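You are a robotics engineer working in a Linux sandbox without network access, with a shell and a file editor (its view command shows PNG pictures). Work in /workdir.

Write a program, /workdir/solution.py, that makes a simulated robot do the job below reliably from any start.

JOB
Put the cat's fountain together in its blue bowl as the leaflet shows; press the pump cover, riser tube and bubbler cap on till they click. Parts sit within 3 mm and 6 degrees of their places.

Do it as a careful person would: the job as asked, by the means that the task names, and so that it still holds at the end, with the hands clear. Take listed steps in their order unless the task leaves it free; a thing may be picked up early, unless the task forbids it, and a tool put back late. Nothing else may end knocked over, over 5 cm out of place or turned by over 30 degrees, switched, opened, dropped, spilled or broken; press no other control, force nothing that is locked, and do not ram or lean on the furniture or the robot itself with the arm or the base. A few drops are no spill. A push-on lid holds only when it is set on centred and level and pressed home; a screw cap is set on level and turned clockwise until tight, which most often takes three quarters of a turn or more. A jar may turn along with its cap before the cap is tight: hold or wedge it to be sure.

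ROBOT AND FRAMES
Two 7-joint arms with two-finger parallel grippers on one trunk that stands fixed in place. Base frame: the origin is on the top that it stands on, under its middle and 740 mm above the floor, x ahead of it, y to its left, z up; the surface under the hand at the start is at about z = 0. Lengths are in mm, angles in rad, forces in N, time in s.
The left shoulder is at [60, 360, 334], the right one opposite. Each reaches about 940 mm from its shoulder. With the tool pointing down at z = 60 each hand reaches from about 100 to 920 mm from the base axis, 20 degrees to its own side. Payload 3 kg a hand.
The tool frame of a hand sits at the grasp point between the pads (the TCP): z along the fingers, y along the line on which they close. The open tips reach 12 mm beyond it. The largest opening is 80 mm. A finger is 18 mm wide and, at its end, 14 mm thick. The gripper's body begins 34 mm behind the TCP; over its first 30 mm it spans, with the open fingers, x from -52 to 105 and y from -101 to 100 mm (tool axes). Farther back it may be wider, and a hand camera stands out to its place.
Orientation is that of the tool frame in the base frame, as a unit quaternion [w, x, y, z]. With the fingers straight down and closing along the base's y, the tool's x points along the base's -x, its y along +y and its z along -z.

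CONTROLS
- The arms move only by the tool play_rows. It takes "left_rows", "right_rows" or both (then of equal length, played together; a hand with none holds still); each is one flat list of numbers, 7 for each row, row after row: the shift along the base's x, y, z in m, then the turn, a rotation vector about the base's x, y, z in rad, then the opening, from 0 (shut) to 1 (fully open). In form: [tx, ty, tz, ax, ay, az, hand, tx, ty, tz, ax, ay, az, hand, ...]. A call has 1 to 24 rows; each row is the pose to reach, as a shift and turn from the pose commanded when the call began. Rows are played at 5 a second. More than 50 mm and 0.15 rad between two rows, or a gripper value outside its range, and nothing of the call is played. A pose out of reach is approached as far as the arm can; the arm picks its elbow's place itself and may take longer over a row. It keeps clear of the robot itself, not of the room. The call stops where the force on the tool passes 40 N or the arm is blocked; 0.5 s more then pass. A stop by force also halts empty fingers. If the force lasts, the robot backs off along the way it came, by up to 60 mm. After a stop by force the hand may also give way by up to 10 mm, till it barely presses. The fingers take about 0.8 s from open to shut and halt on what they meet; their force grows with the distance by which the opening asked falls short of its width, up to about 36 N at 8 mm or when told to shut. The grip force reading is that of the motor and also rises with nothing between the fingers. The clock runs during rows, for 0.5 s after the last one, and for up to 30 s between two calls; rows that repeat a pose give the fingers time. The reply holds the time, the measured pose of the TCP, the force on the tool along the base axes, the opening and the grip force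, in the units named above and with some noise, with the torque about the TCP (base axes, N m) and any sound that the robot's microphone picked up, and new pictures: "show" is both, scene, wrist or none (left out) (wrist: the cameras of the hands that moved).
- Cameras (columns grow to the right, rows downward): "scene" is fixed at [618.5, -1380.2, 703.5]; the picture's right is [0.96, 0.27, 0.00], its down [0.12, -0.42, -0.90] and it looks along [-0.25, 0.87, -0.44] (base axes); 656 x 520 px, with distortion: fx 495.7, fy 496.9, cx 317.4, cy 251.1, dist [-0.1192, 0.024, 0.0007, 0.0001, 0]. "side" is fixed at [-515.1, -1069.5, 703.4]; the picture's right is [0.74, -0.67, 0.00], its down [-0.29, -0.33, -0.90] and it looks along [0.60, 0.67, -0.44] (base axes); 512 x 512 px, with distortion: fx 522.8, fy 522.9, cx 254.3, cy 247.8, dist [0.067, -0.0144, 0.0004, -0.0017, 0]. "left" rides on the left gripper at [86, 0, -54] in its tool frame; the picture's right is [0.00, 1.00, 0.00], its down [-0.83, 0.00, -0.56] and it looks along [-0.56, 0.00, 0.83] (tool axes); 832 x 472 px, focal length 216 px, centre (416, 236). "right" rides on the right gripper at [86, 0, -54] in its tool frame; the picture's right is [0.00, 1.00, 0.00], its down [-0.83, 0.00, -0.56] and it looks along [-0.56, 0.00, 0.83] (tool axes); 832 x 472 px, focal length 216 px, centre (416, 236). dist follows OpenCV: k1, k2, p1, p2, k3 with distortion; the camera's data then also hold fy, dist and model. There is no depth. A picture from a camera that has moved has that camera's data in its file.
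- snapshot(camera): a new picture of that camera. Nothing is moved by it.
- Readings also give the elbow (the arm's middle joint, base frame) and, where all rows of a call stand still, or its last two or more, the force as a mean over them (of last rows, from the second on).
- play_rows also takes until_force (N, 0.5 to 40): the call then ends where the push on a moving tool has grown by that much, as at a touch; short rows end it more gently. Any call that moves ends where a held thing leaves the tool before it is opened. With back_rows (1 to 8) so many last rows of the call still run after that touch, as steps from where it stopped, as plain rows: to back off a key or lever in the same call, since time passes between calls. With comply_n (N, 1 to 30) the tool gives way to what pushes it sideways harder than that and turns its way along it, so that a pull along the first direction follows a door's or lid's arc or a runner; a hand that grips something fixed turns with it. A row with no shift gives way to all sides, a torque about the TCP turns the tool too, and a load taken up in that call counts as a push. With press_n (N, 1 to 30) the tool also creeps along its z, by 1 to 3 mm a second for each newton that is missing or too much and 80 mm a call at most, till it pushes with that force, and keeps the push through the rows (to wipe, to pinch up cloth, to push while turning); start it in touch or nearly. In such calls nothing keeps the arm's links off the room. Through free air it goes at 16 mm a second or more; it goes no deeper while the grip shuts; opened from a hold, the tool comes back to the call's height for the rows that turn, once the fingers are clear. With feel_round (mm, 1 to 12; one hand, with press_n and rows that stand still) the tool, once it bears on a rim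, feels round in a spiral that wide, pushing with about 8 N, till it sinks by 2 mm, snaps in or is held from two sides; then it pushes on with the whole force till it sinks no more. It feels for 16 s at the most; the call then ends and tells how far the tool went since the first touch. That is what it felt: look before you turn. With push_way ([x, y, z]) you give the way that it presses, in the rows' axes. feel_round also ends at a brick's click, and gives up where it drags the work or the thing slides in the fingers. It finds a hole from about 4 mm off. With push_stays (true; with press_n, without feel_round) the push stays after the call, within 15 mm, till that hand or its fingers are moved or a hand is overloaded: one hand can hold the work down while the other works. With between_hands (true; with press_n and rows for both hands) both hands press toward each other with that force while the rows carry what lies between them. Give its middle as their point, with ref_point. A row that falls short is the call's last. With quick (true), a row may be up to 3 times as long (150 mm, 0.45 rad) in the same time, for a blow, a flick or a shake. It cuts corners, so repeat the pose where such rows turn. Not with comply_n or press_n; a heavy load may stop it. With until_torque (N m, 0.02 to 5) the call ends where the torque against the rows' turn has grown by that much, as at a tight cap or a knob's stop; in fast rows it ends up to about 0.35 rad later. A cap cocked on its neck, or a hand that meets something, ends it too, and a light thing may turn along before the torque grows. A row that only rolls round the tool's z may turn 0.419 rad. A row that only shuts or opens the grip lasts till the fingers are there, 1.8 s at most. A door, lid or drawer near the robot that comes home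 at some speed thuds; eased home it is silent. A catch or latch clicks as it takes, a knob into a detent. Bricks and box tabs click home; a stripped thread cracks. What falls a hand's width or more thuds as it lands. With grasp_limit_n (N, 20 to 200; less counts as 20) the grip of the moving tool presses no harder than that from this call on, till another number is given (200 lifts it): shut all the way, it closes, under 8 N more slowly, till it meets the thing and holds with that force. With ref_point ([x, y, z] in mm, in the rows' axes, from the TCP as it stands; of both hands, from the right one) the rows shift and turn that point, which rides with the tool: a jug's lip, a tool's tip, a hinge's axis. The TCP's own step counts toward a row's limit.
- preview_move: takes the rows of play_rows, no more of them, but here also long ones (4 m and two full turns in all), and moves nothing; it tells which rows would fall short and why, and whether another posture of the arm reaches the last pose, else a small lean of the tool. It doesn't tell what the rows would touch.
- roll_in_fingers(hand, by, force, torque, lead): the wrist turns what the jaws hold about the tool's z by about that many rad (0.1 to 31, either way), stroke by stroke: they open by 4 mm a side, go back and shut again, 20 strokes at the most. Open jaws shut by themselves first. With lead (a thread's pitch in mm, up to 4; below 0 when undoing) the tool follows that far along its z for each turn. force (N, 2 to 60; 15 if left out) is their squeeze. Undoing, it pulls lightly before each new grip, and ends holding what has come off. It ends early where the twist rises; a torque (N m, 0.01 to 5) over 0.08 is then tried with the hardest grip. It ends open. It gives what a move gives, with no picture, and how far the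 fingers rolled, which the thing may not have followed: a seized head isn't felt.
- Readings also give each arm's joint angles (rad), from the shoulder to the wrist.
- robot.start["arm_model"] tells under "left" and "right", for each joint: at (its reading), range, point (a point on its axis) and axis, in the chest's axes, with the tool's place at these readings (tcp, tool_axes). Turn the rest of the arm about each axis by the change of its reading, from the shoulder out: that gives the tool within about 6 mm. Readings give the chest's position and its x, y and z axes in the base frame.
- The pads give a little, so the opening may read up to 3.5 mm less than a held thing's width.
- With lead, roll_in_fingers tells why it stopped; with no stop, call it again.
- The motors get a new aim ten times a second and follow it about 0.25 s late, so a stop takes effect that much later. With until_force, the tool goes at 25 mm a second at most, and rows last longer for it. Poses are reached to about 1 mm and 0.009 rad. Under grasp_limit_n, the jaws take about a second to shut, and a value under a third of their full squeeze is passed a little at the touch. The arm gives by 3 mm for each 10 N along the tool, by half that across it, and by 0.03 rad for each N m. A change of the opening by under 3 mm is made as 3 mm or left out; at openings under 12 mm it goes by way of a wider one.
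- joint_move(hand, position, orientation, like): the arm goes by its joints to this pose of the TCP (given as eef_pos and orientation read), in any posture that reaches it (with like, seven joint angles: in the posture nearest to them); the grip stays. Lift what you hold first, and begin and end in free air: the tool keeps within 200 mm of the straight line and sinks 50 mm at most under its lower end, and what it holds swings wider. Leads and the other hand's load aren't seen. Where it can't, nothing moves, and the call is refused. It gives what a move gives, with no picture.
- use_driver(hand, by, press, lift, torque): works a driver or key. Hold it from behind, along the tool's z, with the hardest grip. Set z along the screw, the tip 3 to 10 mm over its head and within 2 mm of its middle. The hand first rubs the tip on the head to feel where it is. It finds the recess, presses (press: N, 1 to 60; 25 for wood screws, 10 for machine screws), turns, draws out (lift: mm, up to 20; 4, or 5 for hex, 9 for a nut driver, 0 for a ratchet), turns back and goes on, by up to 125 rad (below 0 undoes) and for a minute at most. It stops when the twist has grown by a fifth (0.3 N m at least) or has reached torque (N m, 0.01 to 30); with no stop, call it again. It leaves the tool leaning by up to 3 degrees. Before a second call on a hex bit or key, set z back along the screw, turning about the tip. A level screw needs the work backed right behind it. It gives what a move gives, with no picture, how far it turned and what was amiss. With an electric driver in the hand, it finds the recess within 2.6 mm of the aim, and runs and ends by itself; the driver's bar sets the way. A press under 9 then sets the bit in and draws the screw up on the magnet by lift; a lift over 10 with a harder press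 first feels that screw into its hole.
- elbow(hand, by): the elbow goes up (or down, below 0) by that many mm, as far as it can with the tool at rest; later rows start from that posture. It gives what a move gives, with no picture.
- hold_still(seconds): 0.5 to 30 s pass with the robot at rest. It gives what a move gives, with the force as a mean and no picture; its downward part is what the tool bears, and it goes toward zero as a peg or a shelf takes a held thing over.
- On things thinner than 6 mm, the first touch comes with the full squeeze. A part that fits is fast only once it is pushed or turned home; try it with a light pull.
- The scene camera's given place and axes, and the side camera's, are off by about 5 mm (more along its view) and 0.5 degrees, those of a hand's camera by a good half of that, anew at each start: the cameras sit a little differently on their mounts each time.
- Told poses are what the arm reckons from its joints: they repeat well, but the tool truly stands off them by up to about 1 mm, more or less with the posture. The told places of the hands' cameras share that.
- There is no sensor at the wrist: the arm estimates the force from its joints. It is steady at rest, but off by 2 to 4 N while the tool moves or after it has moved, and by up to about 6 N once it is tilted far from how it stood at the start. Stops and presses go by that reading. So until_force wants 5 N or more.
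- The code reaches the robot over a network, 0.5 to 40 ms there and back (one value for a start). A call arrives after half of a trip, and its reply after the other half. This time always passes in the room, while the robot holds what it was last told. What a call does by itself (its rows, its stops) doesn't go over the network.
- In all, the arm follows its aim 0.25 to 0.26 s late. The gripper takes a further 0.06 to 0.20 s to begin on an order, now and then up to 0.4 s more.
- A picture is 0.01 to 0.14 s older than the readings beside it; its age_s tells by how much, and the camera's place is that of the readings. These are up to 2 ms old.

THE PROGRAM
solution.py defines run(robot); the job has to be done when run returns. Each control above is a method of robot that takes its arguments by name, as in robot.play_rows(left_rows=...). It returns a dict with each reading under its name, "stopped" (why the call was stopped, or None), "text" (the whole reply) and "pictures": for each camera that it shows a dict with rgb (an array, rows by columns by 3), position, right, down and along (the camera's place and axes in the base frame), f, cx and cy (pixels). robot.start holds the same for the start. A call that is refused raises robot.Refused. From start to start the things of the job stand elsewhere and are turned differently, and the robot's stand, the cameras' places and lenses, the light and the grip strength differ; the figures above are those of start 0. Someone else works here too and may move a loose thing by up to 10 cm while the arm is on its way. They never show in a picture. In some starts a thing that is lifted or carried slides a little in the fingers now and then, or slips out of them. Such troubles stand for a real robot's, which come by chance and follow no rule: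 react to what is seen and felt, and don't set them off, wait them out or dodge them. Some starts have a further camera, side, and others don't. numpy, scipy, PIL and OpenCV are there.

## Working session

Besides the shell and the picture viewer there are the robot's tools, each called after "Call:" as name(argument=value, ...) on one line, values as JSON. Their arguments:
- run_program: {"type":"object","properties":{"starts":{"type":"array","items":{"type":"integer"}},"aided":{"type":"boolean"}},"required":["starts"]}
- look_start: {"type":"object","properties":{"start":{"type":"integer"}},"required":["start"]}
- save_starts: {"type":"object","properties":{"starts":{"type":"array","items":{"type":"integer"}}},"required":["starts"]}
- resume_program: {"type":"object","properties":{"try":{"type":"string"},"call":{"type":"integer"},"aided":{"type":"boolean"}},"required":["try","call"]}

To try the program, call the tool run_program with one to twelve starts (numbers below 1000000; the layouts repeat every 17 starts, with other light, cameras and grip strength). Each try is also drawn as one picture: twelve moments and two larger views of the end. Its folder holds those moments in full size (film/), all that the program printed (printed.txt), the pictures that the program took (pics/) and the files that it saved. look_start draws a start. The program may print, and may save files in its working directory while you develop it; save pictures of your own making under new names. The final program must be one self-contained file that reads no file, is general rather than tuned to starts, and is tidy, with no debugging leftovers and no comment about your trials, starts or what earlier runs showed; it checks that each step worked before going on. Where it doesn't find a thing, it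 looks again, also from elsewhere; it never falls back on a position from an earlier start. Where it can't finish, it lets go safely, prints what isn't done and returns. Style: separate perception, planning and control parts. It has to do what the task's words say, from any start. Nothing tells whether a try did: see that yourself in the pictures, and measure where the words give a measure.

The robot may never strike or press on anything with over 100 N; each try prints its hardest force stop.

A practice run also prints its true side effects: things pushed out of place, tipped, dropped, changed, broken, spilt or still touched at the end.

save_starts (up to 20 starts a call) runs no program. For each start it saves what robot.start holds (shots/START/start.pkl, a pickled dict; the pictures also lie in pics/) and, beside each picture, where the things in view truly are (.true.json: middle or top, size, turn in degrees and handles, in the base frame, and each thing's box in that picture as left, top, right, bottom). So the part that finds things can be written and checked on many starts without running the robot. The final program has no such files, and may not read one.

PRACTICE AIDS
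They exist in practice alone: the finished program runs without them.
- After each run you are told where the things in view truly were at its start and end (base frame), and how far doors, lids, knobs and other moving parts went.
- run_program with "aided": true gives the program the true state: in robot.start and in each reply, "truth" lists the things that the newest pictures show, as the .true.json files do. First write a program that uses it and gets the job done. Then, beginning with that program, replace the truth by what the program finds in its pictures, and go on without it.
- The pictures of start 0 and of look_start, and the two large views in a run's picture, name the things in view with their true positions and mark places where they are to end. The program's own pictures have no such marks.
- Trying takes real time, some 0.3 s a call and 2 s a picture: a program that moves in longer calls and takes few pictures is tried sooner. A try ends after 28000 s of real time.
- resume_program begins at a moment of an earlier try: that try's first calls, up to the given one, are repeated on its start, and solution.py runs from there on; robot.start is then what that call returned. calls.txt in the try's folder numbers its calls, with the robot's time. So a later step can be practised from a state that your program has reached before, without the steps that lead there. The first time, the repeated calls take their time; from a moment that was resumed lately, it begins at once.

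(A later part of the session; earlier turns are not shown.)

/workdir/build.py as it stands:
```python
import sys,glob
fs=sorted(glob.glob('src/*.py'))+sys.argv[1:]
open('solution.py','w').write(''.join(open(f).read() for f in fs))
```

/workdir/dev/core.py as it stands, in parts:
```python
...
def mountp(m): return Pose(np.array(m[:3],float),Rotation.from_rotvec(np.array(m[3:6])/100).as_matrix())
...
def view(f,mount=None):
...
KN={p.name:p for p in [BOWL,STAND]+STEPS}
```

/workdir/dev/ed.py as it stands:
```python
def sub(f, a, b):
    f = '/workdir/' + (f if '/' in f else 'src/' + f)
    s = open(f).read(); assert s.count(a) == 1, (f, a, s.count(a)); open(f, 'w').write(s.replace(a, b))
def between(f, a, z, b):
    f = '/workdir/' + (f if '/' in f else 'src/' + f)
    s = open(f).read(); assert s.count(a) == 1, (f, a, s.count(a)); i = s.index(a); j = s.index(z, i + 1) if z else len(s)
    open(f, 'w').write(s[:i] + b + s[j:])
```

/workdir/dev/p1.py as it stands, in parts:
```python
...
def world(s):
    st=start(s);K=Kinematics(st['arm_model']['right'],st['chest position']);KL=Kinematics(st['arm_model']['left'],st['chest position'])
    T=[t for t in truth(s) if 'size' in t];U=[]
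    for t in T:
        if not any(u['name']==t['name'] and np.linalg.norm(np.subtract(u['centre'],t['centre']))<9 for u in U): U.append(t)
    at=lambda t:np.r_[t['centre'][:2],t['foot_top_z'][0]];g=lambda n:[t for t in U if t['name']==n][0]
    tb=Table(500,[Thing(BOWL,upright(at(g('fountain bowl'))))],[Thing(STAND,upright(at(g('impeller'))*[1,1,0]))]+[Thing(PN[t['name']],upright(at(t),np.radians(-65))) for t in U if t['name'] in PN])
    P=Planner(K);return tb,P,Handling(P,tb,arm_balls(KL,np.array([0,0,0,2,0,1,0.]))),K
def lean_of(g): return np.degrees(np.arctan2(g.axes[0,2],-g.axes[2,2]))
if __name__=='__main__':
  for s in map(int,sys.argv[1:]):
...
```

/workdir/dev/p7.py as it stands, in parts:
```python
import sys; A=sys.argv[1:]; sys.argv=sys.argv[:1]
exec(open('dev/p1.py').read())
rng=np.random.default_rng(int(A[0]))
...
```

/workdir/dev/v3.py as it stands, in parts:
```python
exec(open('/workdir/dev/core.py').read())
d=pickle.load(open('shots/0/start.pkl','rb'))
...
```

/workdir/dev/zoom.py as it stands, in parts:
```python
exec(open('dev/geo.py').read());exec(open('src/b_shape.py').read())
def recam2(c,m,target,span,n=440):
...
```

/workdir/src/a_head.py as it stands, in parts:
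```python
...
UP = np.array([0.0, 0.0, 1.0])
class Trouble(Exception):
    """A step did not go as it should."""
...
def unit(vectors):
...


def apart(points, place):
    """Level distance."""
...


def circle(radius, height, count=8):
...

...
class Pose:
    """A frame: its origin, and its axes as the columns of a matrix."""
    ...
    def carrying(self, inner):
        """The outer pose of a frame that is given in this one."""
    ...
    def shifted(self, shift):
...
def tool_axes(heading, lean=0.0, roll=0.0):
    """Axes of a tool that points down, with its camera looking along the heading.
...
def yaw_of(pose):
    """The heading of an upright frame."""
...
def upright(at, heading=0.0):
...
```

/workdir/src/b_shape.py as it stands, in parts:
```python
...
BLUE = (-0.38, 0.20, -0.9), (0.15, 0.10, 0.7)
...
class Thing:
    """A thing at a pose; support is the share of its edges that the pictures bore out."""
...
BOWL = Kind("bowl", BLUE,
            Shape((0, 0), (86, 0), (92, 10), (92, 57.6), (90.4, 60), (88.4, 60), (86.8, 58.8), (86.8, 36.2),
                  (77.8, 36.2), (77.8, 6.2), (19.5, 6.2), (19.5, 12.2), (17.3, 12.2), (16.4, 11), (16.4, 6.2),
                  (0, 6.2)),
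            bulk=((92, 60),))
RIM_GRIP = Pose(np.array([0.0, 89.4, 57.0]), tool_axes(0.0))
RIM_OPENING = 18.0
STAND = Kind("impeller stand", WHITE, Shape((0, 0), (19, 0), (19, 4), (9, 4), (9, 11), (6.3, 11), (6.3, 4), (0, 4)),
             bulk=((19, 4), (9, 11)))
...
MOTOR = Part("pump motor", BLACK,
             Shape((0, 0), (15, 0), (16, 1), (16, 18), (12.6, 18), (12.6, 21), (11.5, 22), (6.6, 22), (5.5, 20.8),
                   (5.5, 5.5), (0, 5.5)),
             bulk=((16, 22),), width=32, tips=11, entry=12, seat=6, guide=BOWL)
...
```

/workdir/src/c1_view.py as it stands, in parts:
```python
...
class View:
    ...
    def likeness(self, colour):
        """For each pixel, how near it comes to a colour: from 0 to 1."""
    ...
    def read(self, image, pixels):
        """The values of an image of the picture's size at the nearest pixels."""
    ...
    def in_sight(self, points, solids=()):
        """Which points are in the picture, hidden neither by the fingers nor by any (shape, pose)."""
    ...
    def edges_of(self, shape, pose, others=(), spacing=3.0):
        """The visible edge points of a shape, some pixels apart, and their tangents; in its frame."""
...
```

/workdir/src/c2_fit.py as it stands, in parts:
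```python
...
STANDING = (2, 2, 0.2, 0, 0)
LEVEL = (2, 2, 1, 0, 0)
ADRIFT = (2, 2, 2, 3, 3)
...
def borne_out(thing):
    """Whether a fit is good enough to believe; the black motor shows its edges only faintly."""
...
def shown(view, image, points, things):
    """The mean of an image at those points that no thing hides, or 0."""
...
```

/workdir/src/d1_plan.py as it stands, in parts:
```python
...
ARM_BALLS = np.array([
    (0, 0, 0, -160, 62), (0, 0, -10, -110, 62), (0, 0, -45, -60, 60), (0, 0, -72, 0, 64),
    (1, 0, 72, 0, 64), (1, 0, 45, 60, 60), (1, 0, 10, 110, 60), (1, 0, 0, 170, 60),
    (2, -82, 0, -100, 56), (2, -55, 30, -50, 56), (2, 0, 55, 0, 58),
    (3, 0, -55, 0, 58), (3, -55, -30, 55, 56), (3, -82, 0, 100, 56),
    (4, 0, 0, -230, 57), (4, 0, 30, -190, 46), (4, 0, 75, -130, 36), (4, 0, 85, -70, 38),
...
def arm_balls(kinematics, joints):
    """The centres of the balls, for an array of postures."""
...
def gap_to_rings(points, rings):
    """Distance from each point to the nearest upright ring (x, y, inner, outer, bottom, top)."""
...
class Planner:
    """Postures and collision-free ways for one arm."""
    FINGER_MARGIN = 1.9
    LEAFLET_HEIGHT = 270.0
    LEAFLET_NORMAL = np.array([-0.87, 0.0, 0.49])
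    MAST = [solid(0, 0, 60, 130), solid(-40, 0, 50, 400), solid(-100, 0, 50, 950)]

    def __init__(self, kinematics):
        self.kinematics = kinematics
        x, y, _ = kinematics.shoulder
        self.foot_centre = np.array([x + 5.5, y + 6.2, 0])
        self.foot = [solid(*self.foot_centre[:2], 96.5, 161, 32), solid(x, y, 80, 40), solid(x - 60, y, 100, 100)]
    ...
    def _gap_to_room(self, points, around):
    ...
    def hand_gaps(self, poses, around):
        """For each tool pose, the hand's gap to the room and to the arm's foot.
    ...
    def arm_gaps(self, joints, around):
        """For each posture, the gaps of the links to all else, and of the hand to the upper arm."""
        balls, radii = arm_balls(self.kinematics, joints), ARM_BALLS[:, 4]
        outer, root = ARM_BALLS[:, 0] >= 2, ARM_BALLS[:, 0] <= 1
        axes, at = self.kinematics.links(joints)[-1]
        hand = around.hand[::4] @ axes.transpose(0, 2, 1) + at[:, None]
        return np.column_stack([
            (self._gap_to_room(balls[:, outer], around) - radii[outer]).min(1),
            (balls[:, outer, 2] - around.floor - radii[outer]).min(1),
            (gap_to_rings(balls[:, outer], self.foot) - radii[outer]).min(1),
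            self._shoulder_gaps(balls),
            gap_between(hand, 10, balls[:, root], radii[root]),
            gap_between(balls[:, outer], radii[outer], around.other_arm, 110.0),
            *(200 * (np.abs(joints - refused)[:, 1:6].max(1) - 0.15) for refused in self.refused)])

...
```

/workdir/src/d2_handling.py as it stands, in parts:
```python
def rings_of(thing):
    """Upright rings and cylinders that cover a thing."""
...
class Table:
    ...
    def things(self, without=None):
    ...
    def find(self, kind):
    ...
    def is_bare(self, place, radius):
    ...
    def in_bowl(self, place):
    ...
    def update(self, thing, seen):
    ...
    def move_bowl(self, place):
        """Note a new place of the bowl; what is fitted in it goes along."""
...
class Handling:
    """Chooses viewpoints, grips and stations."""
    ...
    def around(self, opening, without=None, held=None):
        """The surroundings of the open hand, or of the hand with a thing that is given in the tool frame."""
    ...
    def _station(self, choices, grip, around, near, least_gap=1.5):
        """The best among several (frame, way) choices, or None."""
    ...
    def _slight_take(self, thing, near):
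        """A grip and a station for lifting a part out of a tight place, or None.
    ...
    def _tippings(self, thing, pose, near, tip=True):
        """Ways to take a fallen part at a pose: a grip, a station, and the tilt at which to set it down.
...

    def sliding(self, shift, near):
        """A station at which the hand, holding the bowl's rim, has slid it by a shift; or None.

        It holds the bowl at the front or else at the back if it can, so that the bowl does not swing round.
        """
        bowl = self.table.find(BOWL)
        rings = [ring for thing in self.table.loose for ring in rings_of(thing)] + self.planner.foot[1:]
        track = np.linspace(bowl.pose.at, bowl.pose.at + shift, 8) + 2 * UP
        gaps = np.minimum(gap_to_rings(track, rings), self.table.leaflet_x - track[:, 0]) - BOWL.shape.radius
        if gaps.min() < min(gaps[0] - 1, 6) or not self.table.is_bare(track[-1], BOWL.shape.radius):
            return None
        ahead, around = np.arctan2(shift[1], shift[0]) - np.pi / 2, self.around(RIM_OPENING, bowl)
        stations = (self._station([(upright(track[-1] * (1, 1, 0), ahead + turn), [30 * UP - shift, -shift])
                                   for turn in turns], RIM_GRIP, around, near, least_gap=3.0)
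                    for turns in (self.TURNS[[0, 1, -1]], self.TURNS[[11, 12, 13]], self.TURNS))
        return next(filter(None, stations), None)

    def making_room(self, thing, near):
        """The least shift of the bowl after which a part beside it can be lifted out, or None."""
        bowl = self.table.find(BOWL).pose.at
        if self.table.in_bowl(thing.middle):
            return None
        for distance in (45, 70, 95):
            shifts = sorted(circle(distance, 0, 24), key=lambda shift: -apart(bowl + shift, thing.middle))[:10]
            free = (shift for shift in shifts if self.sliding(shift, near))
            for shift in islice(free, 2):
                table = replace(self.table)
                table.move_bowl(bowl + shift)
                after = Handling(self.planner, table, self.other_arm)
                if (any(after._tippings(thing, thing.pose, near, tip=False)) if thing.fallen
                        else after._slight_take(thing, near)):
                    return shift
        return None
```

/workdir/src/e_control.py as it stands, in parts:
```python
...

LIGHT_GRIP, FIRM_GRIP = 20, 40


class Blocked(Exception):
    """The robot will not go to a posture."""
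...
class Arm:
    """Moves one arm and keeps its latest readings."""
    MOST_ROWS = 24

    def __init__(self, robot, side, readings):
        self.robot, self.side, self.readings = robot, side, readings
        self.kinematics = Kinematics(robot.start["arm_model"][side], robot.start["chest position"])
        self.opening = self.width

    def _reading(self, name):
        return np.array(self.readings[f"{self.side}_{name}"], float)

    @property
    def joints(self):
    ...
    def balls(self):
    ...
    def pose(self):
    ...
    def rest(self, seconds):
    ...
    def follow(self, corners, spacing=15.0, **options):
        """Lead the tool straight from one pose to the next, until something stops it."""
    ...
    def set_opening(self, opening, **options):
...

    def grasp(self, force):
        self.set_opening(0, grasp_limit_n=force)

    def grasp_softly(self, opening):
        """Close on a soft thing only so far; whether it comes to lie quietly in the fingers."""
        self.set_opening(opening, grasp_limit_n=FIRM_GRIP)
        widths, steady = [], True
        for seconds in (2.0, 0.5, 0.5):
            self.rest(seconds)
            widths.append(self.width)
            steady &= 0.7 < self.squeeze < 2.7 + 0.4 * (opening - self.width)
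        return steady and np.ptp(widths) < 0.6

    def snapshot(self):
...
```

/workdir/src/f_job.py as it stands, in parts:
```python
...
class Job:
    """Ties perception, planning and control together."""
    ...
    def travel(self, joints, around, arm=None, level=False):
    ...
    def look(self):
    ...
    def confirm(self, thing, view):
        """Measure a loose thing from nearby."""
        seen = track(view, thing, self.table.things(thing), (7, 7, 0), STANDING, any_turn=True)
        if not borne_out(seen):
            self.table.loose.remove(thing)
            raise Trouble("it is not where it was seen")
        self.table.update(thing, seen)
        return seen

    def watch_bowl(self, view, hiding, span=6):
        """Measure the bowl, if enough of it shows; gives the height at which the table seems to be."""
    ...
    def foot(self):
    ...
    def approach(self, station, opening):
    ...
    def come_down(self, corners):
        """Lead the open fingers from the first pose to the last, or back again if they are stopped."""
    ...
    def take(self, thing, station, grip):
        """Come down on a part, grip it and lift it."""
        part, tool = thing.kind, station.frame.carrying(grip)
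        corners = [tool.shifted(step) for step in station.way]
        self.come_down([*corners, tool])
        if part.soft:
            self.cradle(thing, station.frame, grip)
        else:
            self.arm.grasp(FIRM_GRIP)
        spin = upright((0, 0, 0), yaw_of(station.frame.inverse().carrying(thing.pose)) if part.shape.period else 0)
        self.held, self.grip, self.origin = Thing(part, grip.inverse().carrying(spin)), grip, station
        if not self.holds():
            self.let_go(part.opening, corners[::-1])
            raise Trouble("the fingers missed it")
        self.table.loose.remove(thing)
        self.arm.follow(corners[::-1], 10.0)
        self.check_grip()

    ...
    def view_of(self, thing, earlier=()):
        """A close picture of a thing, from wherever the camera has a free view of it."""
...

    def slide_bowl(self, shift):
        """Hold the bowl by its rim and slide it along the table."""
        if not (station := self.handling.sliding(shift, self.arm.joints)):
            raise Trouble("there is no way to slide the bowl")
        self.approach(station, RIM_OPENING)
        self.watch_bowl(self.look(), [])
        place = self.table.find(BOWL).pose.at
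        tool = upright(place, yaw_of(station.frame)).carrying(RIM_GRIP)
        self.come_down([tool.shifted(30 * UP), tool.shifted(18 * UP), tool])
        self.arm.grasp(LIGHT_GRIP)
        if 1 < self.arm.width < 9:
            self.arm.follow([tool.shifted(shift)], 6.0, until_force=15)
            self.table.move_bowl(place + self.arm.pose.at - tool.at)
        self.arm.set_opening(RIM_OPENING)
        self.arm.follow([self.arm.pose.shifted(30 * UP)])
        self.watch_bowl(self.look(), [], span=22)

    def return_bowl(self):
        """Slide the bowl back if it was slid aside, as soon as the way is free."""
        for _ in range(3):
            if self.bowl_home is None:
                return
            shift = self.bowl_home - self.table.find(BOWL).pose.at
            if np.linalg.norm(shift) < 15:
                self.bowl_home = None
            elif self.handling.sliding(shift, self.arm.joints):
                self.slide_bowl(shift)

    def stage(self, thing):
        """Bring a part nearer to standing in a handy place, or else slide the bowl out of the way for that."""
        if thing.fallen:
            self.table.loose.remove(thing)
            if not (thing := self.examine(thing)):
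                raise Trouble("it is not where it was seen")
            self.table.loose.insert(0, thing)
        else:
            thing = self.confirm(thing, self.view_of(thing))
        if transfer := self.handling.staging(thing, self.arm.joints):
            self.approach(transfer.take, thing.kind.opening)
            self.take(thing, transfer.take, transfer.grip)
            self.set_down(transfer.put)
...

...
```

```bash
cd /workdir && cat > dev/x10.py <<'E'

def run(robot):
    j = Job(robot); arm = j.arm; H = j.handling
    def bowl():
        r = robot.snapshot(camera="scene")
        t = [t for t in r.get("truth", []) if t["name"] == "fountain bowl"][0]
        return np.r_[t["centre"][:2], 0.0], t
    b, t = bowl(); print(t)
    j.table.leaflet_x = 497; j.table.fitted = [Thing(BOWL, upright(b))]
    grip = Pose(57 * UP, tool_axes(0.0))
    arm.set_opening(0)
    for n, (shift, turns) in enumerate([((68, -18), 6), ((-68, 18), 6), ((80, 0), 6), ((-80, 0), 6), ((60, -10), 0), ((-60, 10), 0), ((40, 20), 0), ((-40, -20), 0), ((20, 0), 6), ((-20, 0), 6)]):
        shift = np.r_[shift, 0.0]; d = unit(shift); a = np.arctan2(d[1], d[0])
        T = H.TURNS[::6] if turns else np.delete(H.TURNS, np.s_[::6])
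        st = H._station([(upright(b + shift + 74 * d, a + t), [30 * UP - shift - 8 * d, -shift - 8 * d]) for t in T], grip, H.around(0, j.table.fitted[0]), arm.joints, 3.0)
        if not st: print('no station', shift); continue
        j.travel(st.joints, H.around(0))
        tool = st.frame.carrying(grip)
        j.come_down([tool.shifted(s) for s in st.way])
        r = arm.follow([tool], 6.0, until_force=15)
        arm.follow([arm.pose.shifted(-4 * d), arm.pose.shifted(-4 * d + 30 * UP)])
        nb, t = bowl()
        print(shift[:2], 'heading', round(np.degrees(yaw_of(st.frame) - a)) % 360, 'err', (nb - b - shift).round(1)[:2], {k: v for k, v in t.items() if 'turn' in k or 'yaw' in k}, r['stopped'] and r['stopped'][:60], r['right_force'], arm.joints.round(2))
        b = nb; j.table.move_bowl(b)
E
python3 build.py dev/x10.py
```

```text
(no output)
```

Call:
resume_program(try="039_start426", call=22, aided=true)

```text
start 426: the program ran to its end; ended at 110 s after 54 calls; force stops 0; side effects: none; picture: runs/041_start426/film.png
truly, at the start (base frame, mm): fountain bowl middle [310.0, -350.0, 30.0], turned -90.0 degrees; pump motor middle [173.0, -330.0, 11.0], turned -95.0 degrees; impeller middle [144.0, -457.0, 18.0], turned -72.0 degrees; foam sleeve middle [221.0, -539.0, 13.0], turned -94.0 degrees; filter holder middle [375.0, -560.0, 11.0], turned -65.0 degrees; charcoal cartridge middle [168.0, -647.0, 8.0], turned -88.0 degrees; charcoal cartridge middle [219.0, -732.0, 8.0], turned -55.0 degrees; drinking disc middle [381.0, -145.0, 11.0], turned -98.0 degrees; spout cup middle [97.0, -115.0, 14.0], turned -128.0 degrees; pump cover middle [101.0, -193.0, 15.0], turned -116.0 degrees; riser tube middle [161.0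, -573.0, 35.0], turned -73.0 degrees; bubbler cap middle [402.0, -719.0, 8.0], turned -67.0 degrees; fountain leaflet middle [604.0, -400.0, 133.0], turned -90.0 degrees; white clothespin middle [235.0, 15.0, 8.0], turned 14.0 degrees
truly, at the end (base frame, mm): fountain bowl middle [335.0, -330.0, 30.0], turned -95.0 degrees; pump motor middle [173.0, -330.0, 11.0], turned -95.0 degrees; impeller middle [144.0, -457.0, 18.0], turned -72.0 degrees; foam sleeve middle [221.0, -539.0, 13.0], turned -94.0 degrees; filter holder middle [375.0, -560.0, 11.0], turned -65.0 degrees; charcoal cartridge middle [168.0, -647.0, 8.0], turned -88.0 degrees; charcoal cartridge middle [219.0, -732.0, 8.0], turned -55.0 degrees; drinking disc middle [381.0, -145.0, 11.0], turned -98.0 degrees; spout cup middle [97.0, -115.0, 14.0], turned -128.0 degrees; pump cover middle [101.0, -193.0, 15.0], turned -116.0 degrees; riser tube middle [161.0, -573.0, 35.0], turned -73.0 degrees; bubbler cap middle [402.0, -719.0, 8.0], turned -67.0 degrees; impeller stand middle [144.0, -457.0, 6.0], turned -72.0 degrees; yellow t-shirt middle [416.0, 261.0, 2.0], its own corners (two of the hem, then the upper outer ends) [[166.0, 398.0, 2.0], [207.0, 67.0, 2.0], [561.0, 24.0, 3.0], [499.0, 525.0, 3.0]], the middle of its top edge [617.0, 285.0, 2.0], 100% lying open; fountain leaflet middle [604.0, -400.0, 133.0], turned -90.0 degrees; white clothespin middle [235.0, 15.0, 8.0], turned 14.0 degrees
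{'name': 'fountain bowl', 'centre': [310.0, -350.0, 30.0], 'size': [184.0, 184.0, 60.0], 'yaw': -90.0, 'tilt': 0, 'foot_top_z': [0.0, 60.0]}
[ 68. -18.] heading 0 err [-57.  16.] {'yaw': -90.0} stopped in row 5 (right hand): the force on the tool changed [1.6, 0.0, -0.5] [-1.44 -0.53  1.7   2.83  1.18  0.56 -0.57]
no station [-68.  18.   0.]
[80.  0.] heading 0 err [-16.  -1.] {'yaw': -91.0} stopped in row 14 (right hand): the force on the tool change [0.3, -1.2, -0.2] [-1.61 -0.66  1.84  2.64  1.19  0.7  -0.79]
[-80.   0.] heading 0 err [4. 1.] {'yaw': -93.0} None [4.3, -1.1, -3.1] [-0.92  0.07  1.08  2.88  2.88 -0.23  0.41]
[ 60. -10.] heading 330 err [0. 3.] {'yaw': -96.0} None [-4.5, 1.6, -0.4] [-1.63 -0.6   1.83  2.68  1.16  0.64 -0.14]
[-60.  10.] heading 45 err [-1.  3.] {'yaw': -96.0} None [5.0, -0.4, -0.4] [-0.79  0.07  1.03  2.86  2.88 -0.25 -0.12]
[40. 20.] heading 225 err [ 2. -1.] {'yaw': -95.0} None [-4.3, -4.2, -0.4] [-0.31  0.44  0.62  2.32  2.62 -0.52 -0.52]
[-40. -20.] heading 345 err [32. 16.] {'yaw': -95.0} stopped in row 4 (right hand): the force on the tool changed [-0.6, -1.1, -0.6] [-0.7   0.16  0.84  2.75  2.73 -0.31  0.33]
[20.  0.] heading 0 err [-12.  -1.] {'yaw': -95.0} stopped in row 5 (right hand): the force on the tool changed [1.3, -0.7, -1.0] [-1.51 -0.44  1.82  2.76  1.04  0.5  -0.65]
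[-20.   0.] heading 0 err [5. 2.] {'yaw': -95.0} None [5.4, -1.7, 0.4] [-0.67  0.11  0.96  2.82  2.76 -0.28  0.64]
```

```bash
cd /workdir && sed -i 's/r = arm.follow(\[tool\], 6.0, until_force=15)/r = arm.follow([tool], 4.0, until_force=30)/; s/((20, 0), 6), ((-20, 0), 6)\]/((20, 0), 6), ((-20, 0), 6), ((68, 18), 6), ((-68, -18), 6), ((80, 0), 0), ((-80, 0), 0), ((45, -25), 6), ((-45, 25), 6)]/' dev/x10.py && python3 build.py dev/x10.py
```

```text
(no output)
```

Call:
resume_program(try="039_start426", call=22, aided=true)

```text
start 426: the program ran to its end; ended at 191 s after 92 calls; force stops 0; side effects: none; picture: runs/042_start426/film.png
truly, at the start (base frame, mm): fountain bowl middle [310.0, -350.0, 30.0], turned -90.0 degrees; pump motor middle [173.0, -330.0, 11.0], turned -95.0 degrees; impeller middle [144.0, -457.0, 18.0], turned -72.0 degrees; foam sleeve middle [221.0, -539.0, 13.0], turned -94.0 degrees; filter holder middle [375.0, -560.0, 11.0], turned -65.0 degrees; charcoal cartridge middle [168.0, -647.0, 8.0], turned -88.0 degrees; charcoal cartridge middle [219.0, -732.0, 8.0], turned -55.0 degrees; drinking disc middle [381.0, -145.0, 11.0], turned -98.0 degrees; spout cup middle [97.0, -115.0, 14.0], turned -128.0 degrees; pump cover middle [101.0, -193.0, 15.0], turned -116.0 degrees; riser tube middle [161.0, -573.0, 35.0], turned -73.0 degrees; bubbler cap middle [402.0, -719.0, 8.0], turned -67.0 degrees; fountain leaflet middle [604.0, -400.0, 133.0], turned -90.0 degrees; white clothespin middle [235.0, 15.0, 8.0], turned 14.0 degrees
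truly, at the end (base frame, mm): fountain bowl middle [314.0, -333.0, 30.0], turned -96.0 degrees; pump motor middle [173.0, -330.0, 11.0], turned -95.0 degrees; impeller middle [144.0, -457.0, 18.0], turned -72.0 degrees; foam sleeve middle [221.0, -539.0, 13.0], turned -94.0 degrees; filter holder middle [375.0, -560.0, 11.0], turned -65.0 degrees; charcoal cartridge middle [168.0, -647.0, 8.0], turned -88.0 degrees; charcoal cartridge middle [219.0, -732.0, 8.0], turned -55.0 degrees; drinking disc middle [381.0, -145.0, 11.0], turned -98.0 degrees; spout cup middle [97.0, -115.0, 14.0], turned -128.0 degrees; pump cover middle [101.0, -193.0, 15.0], turned -116.0 degrees; riser tube middle [161.0, -573.0, 35.0], turned -73.0 degrees; bubbler cap middle [402.0, -719.0, 8.0], turned -67.0 degrees; impeller stand middle [144.0, -457.0, 6.0], turned -72.0 degrees; yellow t-shirt middle [416.0, 261.0, 2.0], its own corners (two of the hem, then the upper outer ends) [[166.0, 398.0, 2.0], [207.0, 67.0, 2.0], [561.0, 24.0, 3.0], [499.0, 525.0, 3.0]], the middle of its top edge [617.0, 285.0, 2.0], 100% lying open; white clothespin middle [235.0, 15.0, 8.0], turned 14.0 degrees; fountain leaflet middle [604.0, -400.0, 133.0], turned -90.0 degrees
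{'name': 'fountain bowl', 'centre': [310.0, -350.0, 30.0], 'size': [184.0, 184.0, 60.0], 'yaw': -90.0, 'tilt': 0, 'foot_top_z': [0.0, 60.0]}
[ 68. -18.] heading 0 err [-4.  1.] {'yaw': -90.0} None [-5.7, 2.5, 1.2] [-1.69 -0.61  1.84  2.66  1.16  0.65 -0.61]
[-68.  18.] heading 0 err [ 5. -1.] {'yaw': -91.0} None [5.6, -0.3, 0.9] [-0.87  0.08  1.13  2.87  2.88 -0.25  0.77]
[80.  0.] heading 0 err [-4. -1.] {'yaw': -91.0} None [-6.5, 0.4, -0.3] [-1.65 -0.64  1.87  2.62  1.15  0.67 -0.76]
[-80.   0.] heading 0 err [5. 2.] {'yaw': -92.0} None [5.2, 1.3, 3.0] [-0.9   0.07  1.06  2.88  2.88 -0.24  0.41]
[ 60. -10.] heading 330 err [1. 2.] {'yaw': -95.0} None [-6.2, 1.3, 0.0] [-1.63 -0.62  1.83  2.67  1.17  0.66 -0.13]
[-60.  10.] heading 15 err [3. 4.] {'yaw': -94.0} None [4.9, -2.1, 0.2] [-0.72  0.08  0.96  2.85  2.88 -0.26  0.4 ]
[40. 20.] heading 150 err [-1.  2.] {'yaw': -94.0} None [-5.2, -4.7, 0.7] [-0.27  0.45  0.58  2.29  2.65 -0.52  0.76]
[-40. -20.] heading 300 err [-1.  0.] {'yaw': -94.0} None [6.6, 2.9, 1.3] [-0.94  0.1   1.    2.83  2.81 -0.27  0.97]
[20.  0.] heading 180 err [-5. -1.] {'yaw': -94.0} None [-5.9, 0.2, 0.7] [-0.45  0.41  0.63  2.36  2.63 -0.5   0.6 ]
[-20.   0.] heading 0 err [5. 1.] {'yaw': -94.0} None [4.8, -2.1, 2.4] [-0.87  0.06  1.09  2.87  2.88 -0.25  0.48]
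[68. 18.] heading 0 err [-4. -3.] {'yaw': -96.0} None [-5.9, -2.3, 1.1] [-1.51 -0.62  1.86  2.64  1.15  0.65 -0.91]
[-68. -18.] heading 0 err [4. 3.] {'yaw': -96.0} None [4.3, 0.0, -1.0] [-0.93  0.08  1.03  2.86  2.88 -0.26  0.09]
[80.  0.] heading 345 err [-2.  4.] {'yaw': -100.0} None [-6.3, -0.5, 2.8] [-1.61 -0.7   1.85  2.6   1.2   0.73 -0.51]
[-80.   0.] heading 15 err [2. 6.] {'yaw': -97.0} None [5.5, -0.7, 1.1] [-0.74  0.07  0.98  2.86  2.88 -0.25  0.23]
[ 45. -25.] heading 270 err [-1. -2.] {'yaw': -97.0} None [-3.9, 1.8, -0.1] [-0.56  0.45  0.61  2.3   2.63 -0.52 -0.62]
[-45.  25.] heading 90 err [1. 0.] {'yaw': -96.0} None [5.2, -4.1, 2.5] [-0.42  0.11  0.86  2.81  2.82 -0.28 -0.32]
```

```bash
cd /workdir && cat > /tmp/e1.py <<'E'
exec(open('dev/ed.py').read())
sub('src/b_shape.py','''RIM_GRIP = Pose(np.array([0.0, 89.4, 57.0]), tool_axes(0.0))
RIM_OPENING = 18.0
''','''IN_BOWL = Pose(60 * UP, tool_axes(0.0))
TO_WALL = 77.0
''')
s=open('src/d2_handling.py').read()
a=s.index('    def sliding(');b=s.index('    def making_room(')
s=s[:a]+'''    def sliding(self, shift, near):
        """A station at which the shut fingers have drawn the bowl along by a shift, from inside; or None.

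        They meet its wall squarely if they can, so that it does not turn.
        """
        bowl = self.table.find(BOWL)
        rings = [ring for thing in self.table.loose for ring in rings_of(thing)] + self.planner.foot[1:]
        track = np.linspace(bowl.pose.at, bowl.pose.at + shift, 8) + 2 * UP
        gaps = np.minimum(gap_to_rings(track, rings), self.table.leaflet_x - track[:, 0]) - BOWL.shape.radius
        if gaps.min() < min(gaps[0] - 1, 6) or not self.table.is_bare(track[-1], BOWL.shape.radius):
            return None
        end = upright(track[-1] * (1, 1, 0) + TO_WALL * unit(shift), np.arctan2(shift[1], shift[0]))
        start = -shift - 12 * unit(shift)
        stations = (self._station([(end.carrying(upright(0 * UP, turn)), [start + 30 * UP, start]) for turn in turns],
                                  IN_BOWL, self.around(0, bowl), near, least_gap=3.0)
                    for turns in (self.TURNS[::6], self.TURNS))
        return next(filter(None, stations), None)

'''+s[b:]
open('src/d2_handling.py','w').write(s)
s=open('src/f_job.py').read()
a=s.index('    def slide_bowl(');b=s.index('    def return_bowl(')
s=s[:a]+'''    def slide_bowl(self, shift):
        """Draw the bowl along the table with the shut fingers."""
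        if not (station := self.handling.sliding(shift, self.arm.joints)):
            raise Trouble("there is no way to slide the bowl")
        expected = self.table.find(BOWL).pose.at
        self.approach(station, 0)
        self.watch_bowl(self.look(), [])
        place = self.table.find(BOWL).pose.at
        tool = station.frame.shifted(place - expected).carrying(IN_BOWL)
        self.come_down([tool.shifted(step) for step in station.way])
        self.arm.follow([tool], 4.0, until_force=30)
        self.table.move_bowl(place + shift + self.arm.pose.at - tool.at)
        self.arm.follow([self.arm.pose.shifted(z * UP - 5 * unit(shift)) for z in (0, 30)])
        self.watch_bowl(self.look(), [], span=14)

'''+s[b:]
open('src/f_job.py','w').write(s)
sub('src/f_job.py','self.arm.grasp(FIRM_GRIP)','self.arm.grasp()')
sub('src/f_job.py','np.linalg.norm(shift) < 15','np.linalg.norm(shift) < 10')
sub('src/e_control.py','''LIGHT_GRIP, FIRM_GRIP = 20, 40


''','')
sub('src/e_control.py','''    MOST_ROWS = 24
''','''    MOST_ROWS = 24
    GRIP_FORCE = 40
''')
sub('src/e_control.py','''    def grasp(self, force):
        self.set_opening(0, grasp_limit_n=force)''','''    def grasp(self, opening=0):
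        self.set_opening(opening, grasp_limit_n=self.GRIP_FORCE)''')
sub('src/e_control.py','self.set_opening(opening, grasp_limit_n=FIRM_GRIP)','self.grasp(opening)')
sub('src/f_job.py','''        """Measure a loose thing from nearby."""
        seen = track(view, thing, self.table.things(thing), (7, 7, 0), STANDING, any_turn=True)
        if not borne_out(seen):
            self.table.loose.remove(thing)
            raise Trouble("it is not where it was seen")
        self.table.update(thing, seen)
        return seen
''','''        """Measure a loose thing from nearby; it stands flat, or else a little askew."""
        for spans, spread in (((7, 7, 0), STANDING), ((7, 7, 5), ADRIFT)):
            seen = track(view, thing, self.table.things(thing), spans, spread, any_turn=True)
            if borne_out(seen):
                self.table.update(thing, seen)
                return seen
        self.table.loose.remove(thing)
        raise Trouble("it is not where it was seen")
''')
E
python3 /tmp/e1.py && head -12 src/e_control.py && cat > dev/v4.py <<'E'
exec(open('dev/p1.py').read().split("if __name__")[0])
tb,P,H,K=world(1); tb.leaflet_x=497
for bowl,q in (((380,-365.8),[-1.52, -0.81, 2.17, 2.8, 0.87, 1.27, -0.67]),):
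    tb.move_bowl(np.r_[bowl,0]);th=tb.find(MOTOR);ar=H.around(44,th);q=np.array(q)
    print(P.gaps(q[None],ar), P.hand_gaps([K.tool(q)],ar))
    B=arm_balls(K,q);print(np.c_[ARM_BALLS[:,0],B,gap_to_rings(B,ar.rings)-ARM_BALLS[:,4]][-8:])
E
python3 dev/v4.py; grep -h -A2 "staging lean -55 h 12" runs/026_start205/log.txt runs/038_start409/log.txt -A6 | grep until_force | cut -c1-200
```

```text
# ======================================================================================
# Control
# ======================================================================================

class Blocked(Exception):
    """The robot will not go to a posture."""

    def __init__(self, joints):
        super().__init__()
        self.joints = joints
[[ 12.47  10.58   1.9    1.13  58.08  82.69  76.73  42.24 217.82]] (array([10.58]), array([1.9]))
[[   4.    308.08 -181.29  163.1    93.9 ]
 [   4.    299.6  -219.23  185.75   92.51]
 [   5.    292.06 -252.97  205.88  100.56]
 [   5.    318.53 -271.78  174.34   62.13]
 [   5.    366.97 -288.87  163.84   52.21]
 [   5.    326.89 -297.07  135.1    25.1 ]
 [   6.    289.21 -304.77  108.08    1.13]
 [   6.    297.12 -374.6   103.05   15.19]]
44 play_rows r t 72.9 [177.4, -328.7, 27.2] q [-1.52, -0.81, 2.17, 2.8, 0.87, 1.26, -0.67] F [-0.6, 1.4, 1.2] w 44.4 0.0 {'until_force': 10}  
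44 play_rows r t 74.0 [178.5, -329.8, 27.7] q [-1.52, -0.81, 2.17, 2.8, 0.87, 1.27, -0.67] F [0.8, 0.3, 3.1] w 44.4 0.0 {'until_force': 10}  
```

```bash
cd /workdir && cat > dev/x11.py <<'E'

def run(robot):
    j = Job(robot); arm = j.arm
    def bowl():
        r = robot.snapshot(camera="scene")
        return [(t["centre"], t["tilt"]) for t in r.get("truth", []) if t["name"] in ("fountain bowl", "pump motor")]
    p = arm.pose; print(p.at, bowl())
    goal = Pose(np.array([176.8, -328.4, 27.8]), p.axes); back = unit((p.at - goal.at) * (1, 1, 0))
    arm.follow([goal.shifted(25 * UP + 4 * back)])
    for z in (20, 12, 6, 3, 1, 0, -1, -2, -3, -4, -5):
        r = arm.follow([goal.shifted(z * UP + 4 * back * max(z, 0) / 25)], 2.0, until_force=10); arm.rest(0.5)
        print(z, arm.pose.at, arm.readings['right_force'], arm.readings['right_wrist_torque'], r['stopped'])
        if r['stopped']: break
    print(bowl())
E
python3 build.py dev/x11.py
```

```text
(no output)
```

Call:
resume_program(try="039_start426", call=100, aided=true)

```text
start 426: the program ran to its end; ended at 168 s after 19 calls; force stops 0; side effects: wj bowl is still touched; picture: runs/043_start426/film.png
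truly, at the start (base frame, mm): fountain bowl middle [310.0, -350.0, 30.0], turned -90.0 degrees; pump motor middle [173.0, -330.0, 11.0], turned -95.0 degrees; impeller middle [144.0, -457.0, 18.0], turned -72.0 degrees; foam sleeve middle [221.0, -539.0, 13.0], turned -94.0 degrees; filter holder middle [375.0, -560.0, 11.0], turned -65.0 degrees; charcoal cartridge middle [168.0, -647.0, 8.0], turned -88.0 degrees; charcoal cartridge middle [219.0, -732.0, 8.0], turned -55.0 degrees; drinking disc middle [381.0, -145.0, 11.0], turned -98.0 degrees; spout cup middle [97.0, -115.0, 14.0], turned -128.0 degrees; pump cover middle [101.0, -193.0, 15.0], turned -116.0 degrees; riser tube middle [161.0, -573.0, 35.0], turned -73.0 degrees; bubbler cap middle [402.0, -719.0, 8.0], turned -67.0 degrees; fountain leaflet middle [604.0, -400.0, 133.0], turned -90.0 degrees; white clothespin middle [235.0, 15.0, 8.0], turned 14.0 degrees
truly, at the end (base frame, mm): fountain bowl middle [379.0, -366.0, 30.0], turned -101.0 degrees; pump motor middle [173.0, -330.0, 11.0], turned -95.0 degrees; impeller middle [144.0, -457.0, 18.0], turned -72.0 degrees; foam sleeve middle [221.0, -539.0, 13.0], turned -94.0 degrees; filter holder middle [375.0, -560.0, 11.0], turned -65.0 degrees; charcoal cartridge middle [168.0, -647.0, 8.0], turned -88.0 degrees; charcoal cartridge middle [219.0, -732.0, 8.0], turned -55.0 degrees; drinking disc middle [381.0, -145.0, 11.0], turned -98.0 degrees; spout cup middle [97.0, -115.0, 14.0], turned -128.0 degrees; pump cover middle [101.0, -193.0, 15.0], turned -116.0 degrees; riser tube middle [161.0, -573.0, 35.0], turned -73.0 degrees; bubbler cap middle [402.0, -719.0, 8.0], turned -67.0 degrees; impeller stand middle [144.0, -457.0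, 6.0], turned -72.0 degrees; yellow t-shirt middle [416.0, 261.0, 2.0], its own corners (two of the hem, then the upper outer ends) [[166.0, 398.0, 2.0], [207.0, 67.0, 2.0], [561.0, 24.0, 3.0], [499.0, 525.0, 3.0]], the middle of its top edge [617.0, 285.0, 2.0], 100% lying open; white clothespin middle [235.0, 15.0, 8.0], turned 14.0 degrees; fountain leaflet middle [604.0, -400.0, 133.0], turned -90.0 degrees
[ 196.3 -324.7   92. ] [([379.0, -366.0, 30.0], 0), ([173.0, -330.0, 11.0], 0)]
20 [ 180.  -327.9   48.6] [-0.3, -2.0, -0.7] [0.17, 0.22, -0.18] None
12 [ 179.6 -328.    39.6] [0.0, -2.0, 1.0] [0.14, 0.09, -0.19] None
6 [ 176.9 -328.1   33.7] [-0.4, -2.3, 0.2] [0.21, 0.23, -0.25] None
3 [ 177.5 -328.5   30.9] [-1.1, -3.4, 0.9] [0.21, 0.1, -0.31] None
1 [ 177.4 -328.2   29.3] [-1.5, -2.9, 1.1] [0.21, 0.08, -0.27] None
0 [ 176.6 -329.    27.4] [-1.3, -2.9, 1.0] [0.25, 0.14, -0.32] None
-1 [ 175.9 -328.3   26.9] [-1.6, -3.3, 0.2] [0.25, 0.11, -0.39] None
-2 [ 177.2 -327.6   26.7] [-2.6, -2.3, 0.5] [0.22, -0.02, -0.33] stopped in row 1 (right hand): the force on the tool changed by as much as was asked; the commanded pose now lies on the row's line, as far along as the tool got
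[([379.0, -366.0, 30.0], 0), ([173.0, -330.0, 11.0], 0)]
```

```bash
cd /workdir && cat > /tmp/e2.py <<'E'
exec(open('dev/ed.py').read())
sub('src/d1_plan.py','''    FINGER_MARGIN = 1.9
''','''    FINGER_MARGIN, LINK_MARGIN = 1.9, 4.0
''')
sub('src/d1_plan.py','''(self._gap_to_room(balls[:, outer], around) - radii[outer]).min(1),''','''(self._gap_to_room(balls[:, outer], around) - radii[outer]).min(1) - self.LINK_MARGIN,''')
s=open('src/d2_handling.py').read()
a=s.index('    def making_room(')
s=s[:a]+'''    def making_room(self, thing, near):
        """A small shift of the bowl after which a part beside it can be lifted out, with some to spare; or None."""
        bowl = self.table.find(BOWL).pose.at
        if self.table.in_bowl(thing.middle):
            return None
        for spare, distance in product((6, 0), (20, 40, 60, 80, 100)):
            shifts = sorted(circle(distance, 0, 24), key=lambda shift: -apart(bowl + shift, thing.middle))[:10]
            free = (shift for shift in shifts if self.sliding(shift, near))
            for shift in islice(free, 2):
                table = replace(self.table)
                table.move_bowl(bowl + shift - spare * unit(shift))
                after = Handling(self.planner, table, self.other_arm)
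                if (any(after._tippings(thing, thing.pose, near, tip=False)) if thing.fallen
                        else after._slight_take(thing, near)):
                    return shift
        return None
'''
open('src/d2_handling.py','w').write(s)
E
python3 /tmp/e2.py; sed -i 's/tb=Table(500,/tb=Table(497,/' dev/p1.py; (OMP_NUM_THREADS=1 python3 dev/p1.py 1 3 4 5 0 2 6 7 8 > /tmp/p1a.txt 2>&1 & OMP_NUM_THREADS=1 python3 dev/p1.py 16 12 14 15 9 10 11 13 > /tmp/p1b.txt 2>&1; wait); cat /tmp/p1a.txt /tmp/p1b.txt
```

```text
1 11 ['moto stage [ 77. -21.] l-55 back4 gaps[10.2  1.9] d70 4s ', 'back', 'impe stage  l-45 back0 gaps[13.2  1.1] d70 0s ']
3 7 ['moto stage [ 35. -20.] l-55 back0 gaps[4.5 3.3] d44 1s ', 'back', 'impe stage  l-55 back0 gaps[15.5  4.8] d69 1s ']
4 7 ['impe stage [35. 20.] l-62 back4 gaps[13.4  0.8] d70 1s ', 'back']
5 6 ['moto stage [ 35. -20.] l-45 back0 gaps[7.9 4.2] d25 1s ', 'back']
0 5 ['impe l15']
2 6 ['moto stage  l-45 back0 gaps[14.   9.5] d25 0s ', 'impe l15']
6 5 []
7 7 ['moto stage  l-45 back0 gaps[12.8 10.9] d25 0s ', 'impe stage  l-45 back0 gaps[14.6  6.8] d69 1s ']
8 6 ['moto stage  l-45 back0 gaps[10.5  4.3] d45 1s ']
16 12 ['moto stage [ 77. -21.] l-55 back4 gaps[8.2 1.8] d70 3s ', 'back', 'impe stage [58. 16.] l-55 back8 gaps[8.9 0.6] d70 2s ', 'back']
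12 8 ['moto stage [ 58. -16.] l-45 back8 gaps[7.8 3.8] d45 2s ', 'back', 'pump cover ABSENT']
14 10 ['moto stage [ 58. -16.] l-55 back4 gaps[10.2  4.2] d44 2s ', 'back', 'impe stage [58. 16.] l-55 back8 gaps[9.5 1. ] d70 2s ', 'back']
15 8 ['impe stage [39. 10.] l-45 back0 gaps[8.3 4.8] d70 1s ', 'back']
9 7 ['impe stage  l-55 back8 gaps[7.4 3. ] d69 1s ', 'cove stage  l-45 back0 gaps[8.  9.6] d25 0s ']
10 6 ['moto stage  l-55 back0 gaps[10.7  9.2] d44 1s ']
11 6 ['moto stage  l20 back2 gaps[10.6  4.2] d69 1s ']
13 7 ['moto stage  l-55 back0 gaps[10.7 13.8] d44 1s ']
```

```bash
cd /workdir && cat > dev/v5.py <<'E'
exec(open('/workdir/dev/core.py').read())
import sys
out=[]
for f in sorted(glob.glob('runs/0[23][689]_start[24]*/s*_%s_*.png'%sys.argv[1])):
    if f[5:8] not in ('026','038','039'): continue
    v=view(f);T=[Thing(KN[n],mountp(m)) for n,m in v.d['things']];b=T[0];o=T[1:]
    n=len(v.edges_of(BOWL.shape,b.pose,o,spacing=2.0)[0])
    if n<=130: out.append((f,n,None,None));continue
    s=track(v,b,o,(6,6,0),LEVEL);out.append((f,n,s.support,s.pose.at-b.pose.at))
    if s.support<0.42 or np.linalg.norm(out[-1][3][:2])>3: print(f,n,round(s.support,2),out[-1][3],flush=True)
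print(len(out),sum(o[2] is not None for o in out))
E
OMP_NUM_THREADS=1 timeout 500 python3 dev/v5.py stage
```

```text
89 82
```

```bash
cd /workdir && cat > dev/v6.py <<'E'
exec(open('/workdir/dev/core.py').read())
import sys
out=[]
for f in sorted(glob.glob('runs/0[23][6789]_start[234]*/s*_%s_*.png'%sys.argv[1])):
    if f[5:8] not in ('026','027','038','039'): continue
    v=view(f);T=[Thing(KN[n],mountp(m)) for n,m in v.d['things']]
    nm=f.split('_')[-1][:-4];c=[t for t in T if t.kind.name.endswith(nm)]
    if not c: continue
    t=min(c,key=lambda t:np.linalg.norm(t.middle-v.tool.at))
    P=t.middle*(1,1,0)+np.vstack([circle(r,0,24) for r in (40,60,80,100)])
    out.append((shown(v,v.likeness(BLUE),P,T),f,v.in_sight(P,[(x.kind.shape.body,x.pose) for x in T]).sum()))
for o in sorted(out)[::-1][:10]: print('%.3f %s %d'%o)
print(len(out))
E
(OMP_NUM_THREADS=1 timeout 500 python3 dev/v6.py stage > /tmp/a.txt & OMP_NUM_THREADS=1 timeout 500 python3 dev/v6.py fetch > /tmp/b.txt; wait); cat /tmp/a.txt /tmp/b.txt
```

```text
0.028 runs/039_start426/s040_stage_motor.png 84
0.023 runs/039_start424/s040_stage_motor.png 82
0.007 runs/027_start302/s334_stage_disc.png 9
0.004 runs/027_start302/s420_stage_disc.png 6
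0.003 runs/039_start415/s090_stage_impeller.png 87
0.002 runs/026_start203/s024_stage_motor.png 85
0.001 runs/026_start203/s040_stage_motor.png 82
0.001 runs/039_start417/s044_stage_impeller.png 86
0.001 runs/026_start205/s090_stage_impeller.png 86
0.001 runs/038_start411/s091_stage_impeller.png 89
130
0.037 runs/027_start307/s391_fetch_holder.png 22
0.018 runs/038_start409/s063_fetch_motor.png 57
0.016 runs/027_start302/s223_fetch_cartridge.png 56
0.008 runs/038_start410/s065_fetch_impeller.png 80
0.006 runs/027_start306/s122_fetch_impeller.png 35
0.005 runs/038_start406/s113_fetch_cover.png 84
0.004 runs/027_start307/s082_fetch_motor.png 66
0.003 runs/039_start423/s085_fetch_impeller.png 72
0.003 runs/039_start426/s118_fetch_motor.png 56
0.003 runs/027_start300/s043_fetch_motor.png 51
519
```

```bash
cd /workdir && cat > /tmp/e3.py <<'E'
exec(open('dev/ed.py').read())
sub('src/f_job.py','''            thing = self.confirm(thing, self.view_of(thing))
        if transfer''','''            thing = self.confirm(thing, self.view_of(thing))
        self.watch_bowl(self.view_of(self.table.find(BOWL)), [])
        if transfer''')
E
python3 /tmp/e3.py; python3 build.py dev/rec.py dev/main.py dev/drop.py; cp -r src old/src_044; python3 -c "print([(s,s%17) for s in range(510,527)])"
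```

```text
[(510, 0), (511, 1), (512, 2), (513, 3), (514, 4), (515, 5), (516, 6), (517, 7), (518, 8), (519, 9), (520, 10), (521, 11), (522, 12), (523, 13), (524, 14), (525, 15), (526, 16)]
```

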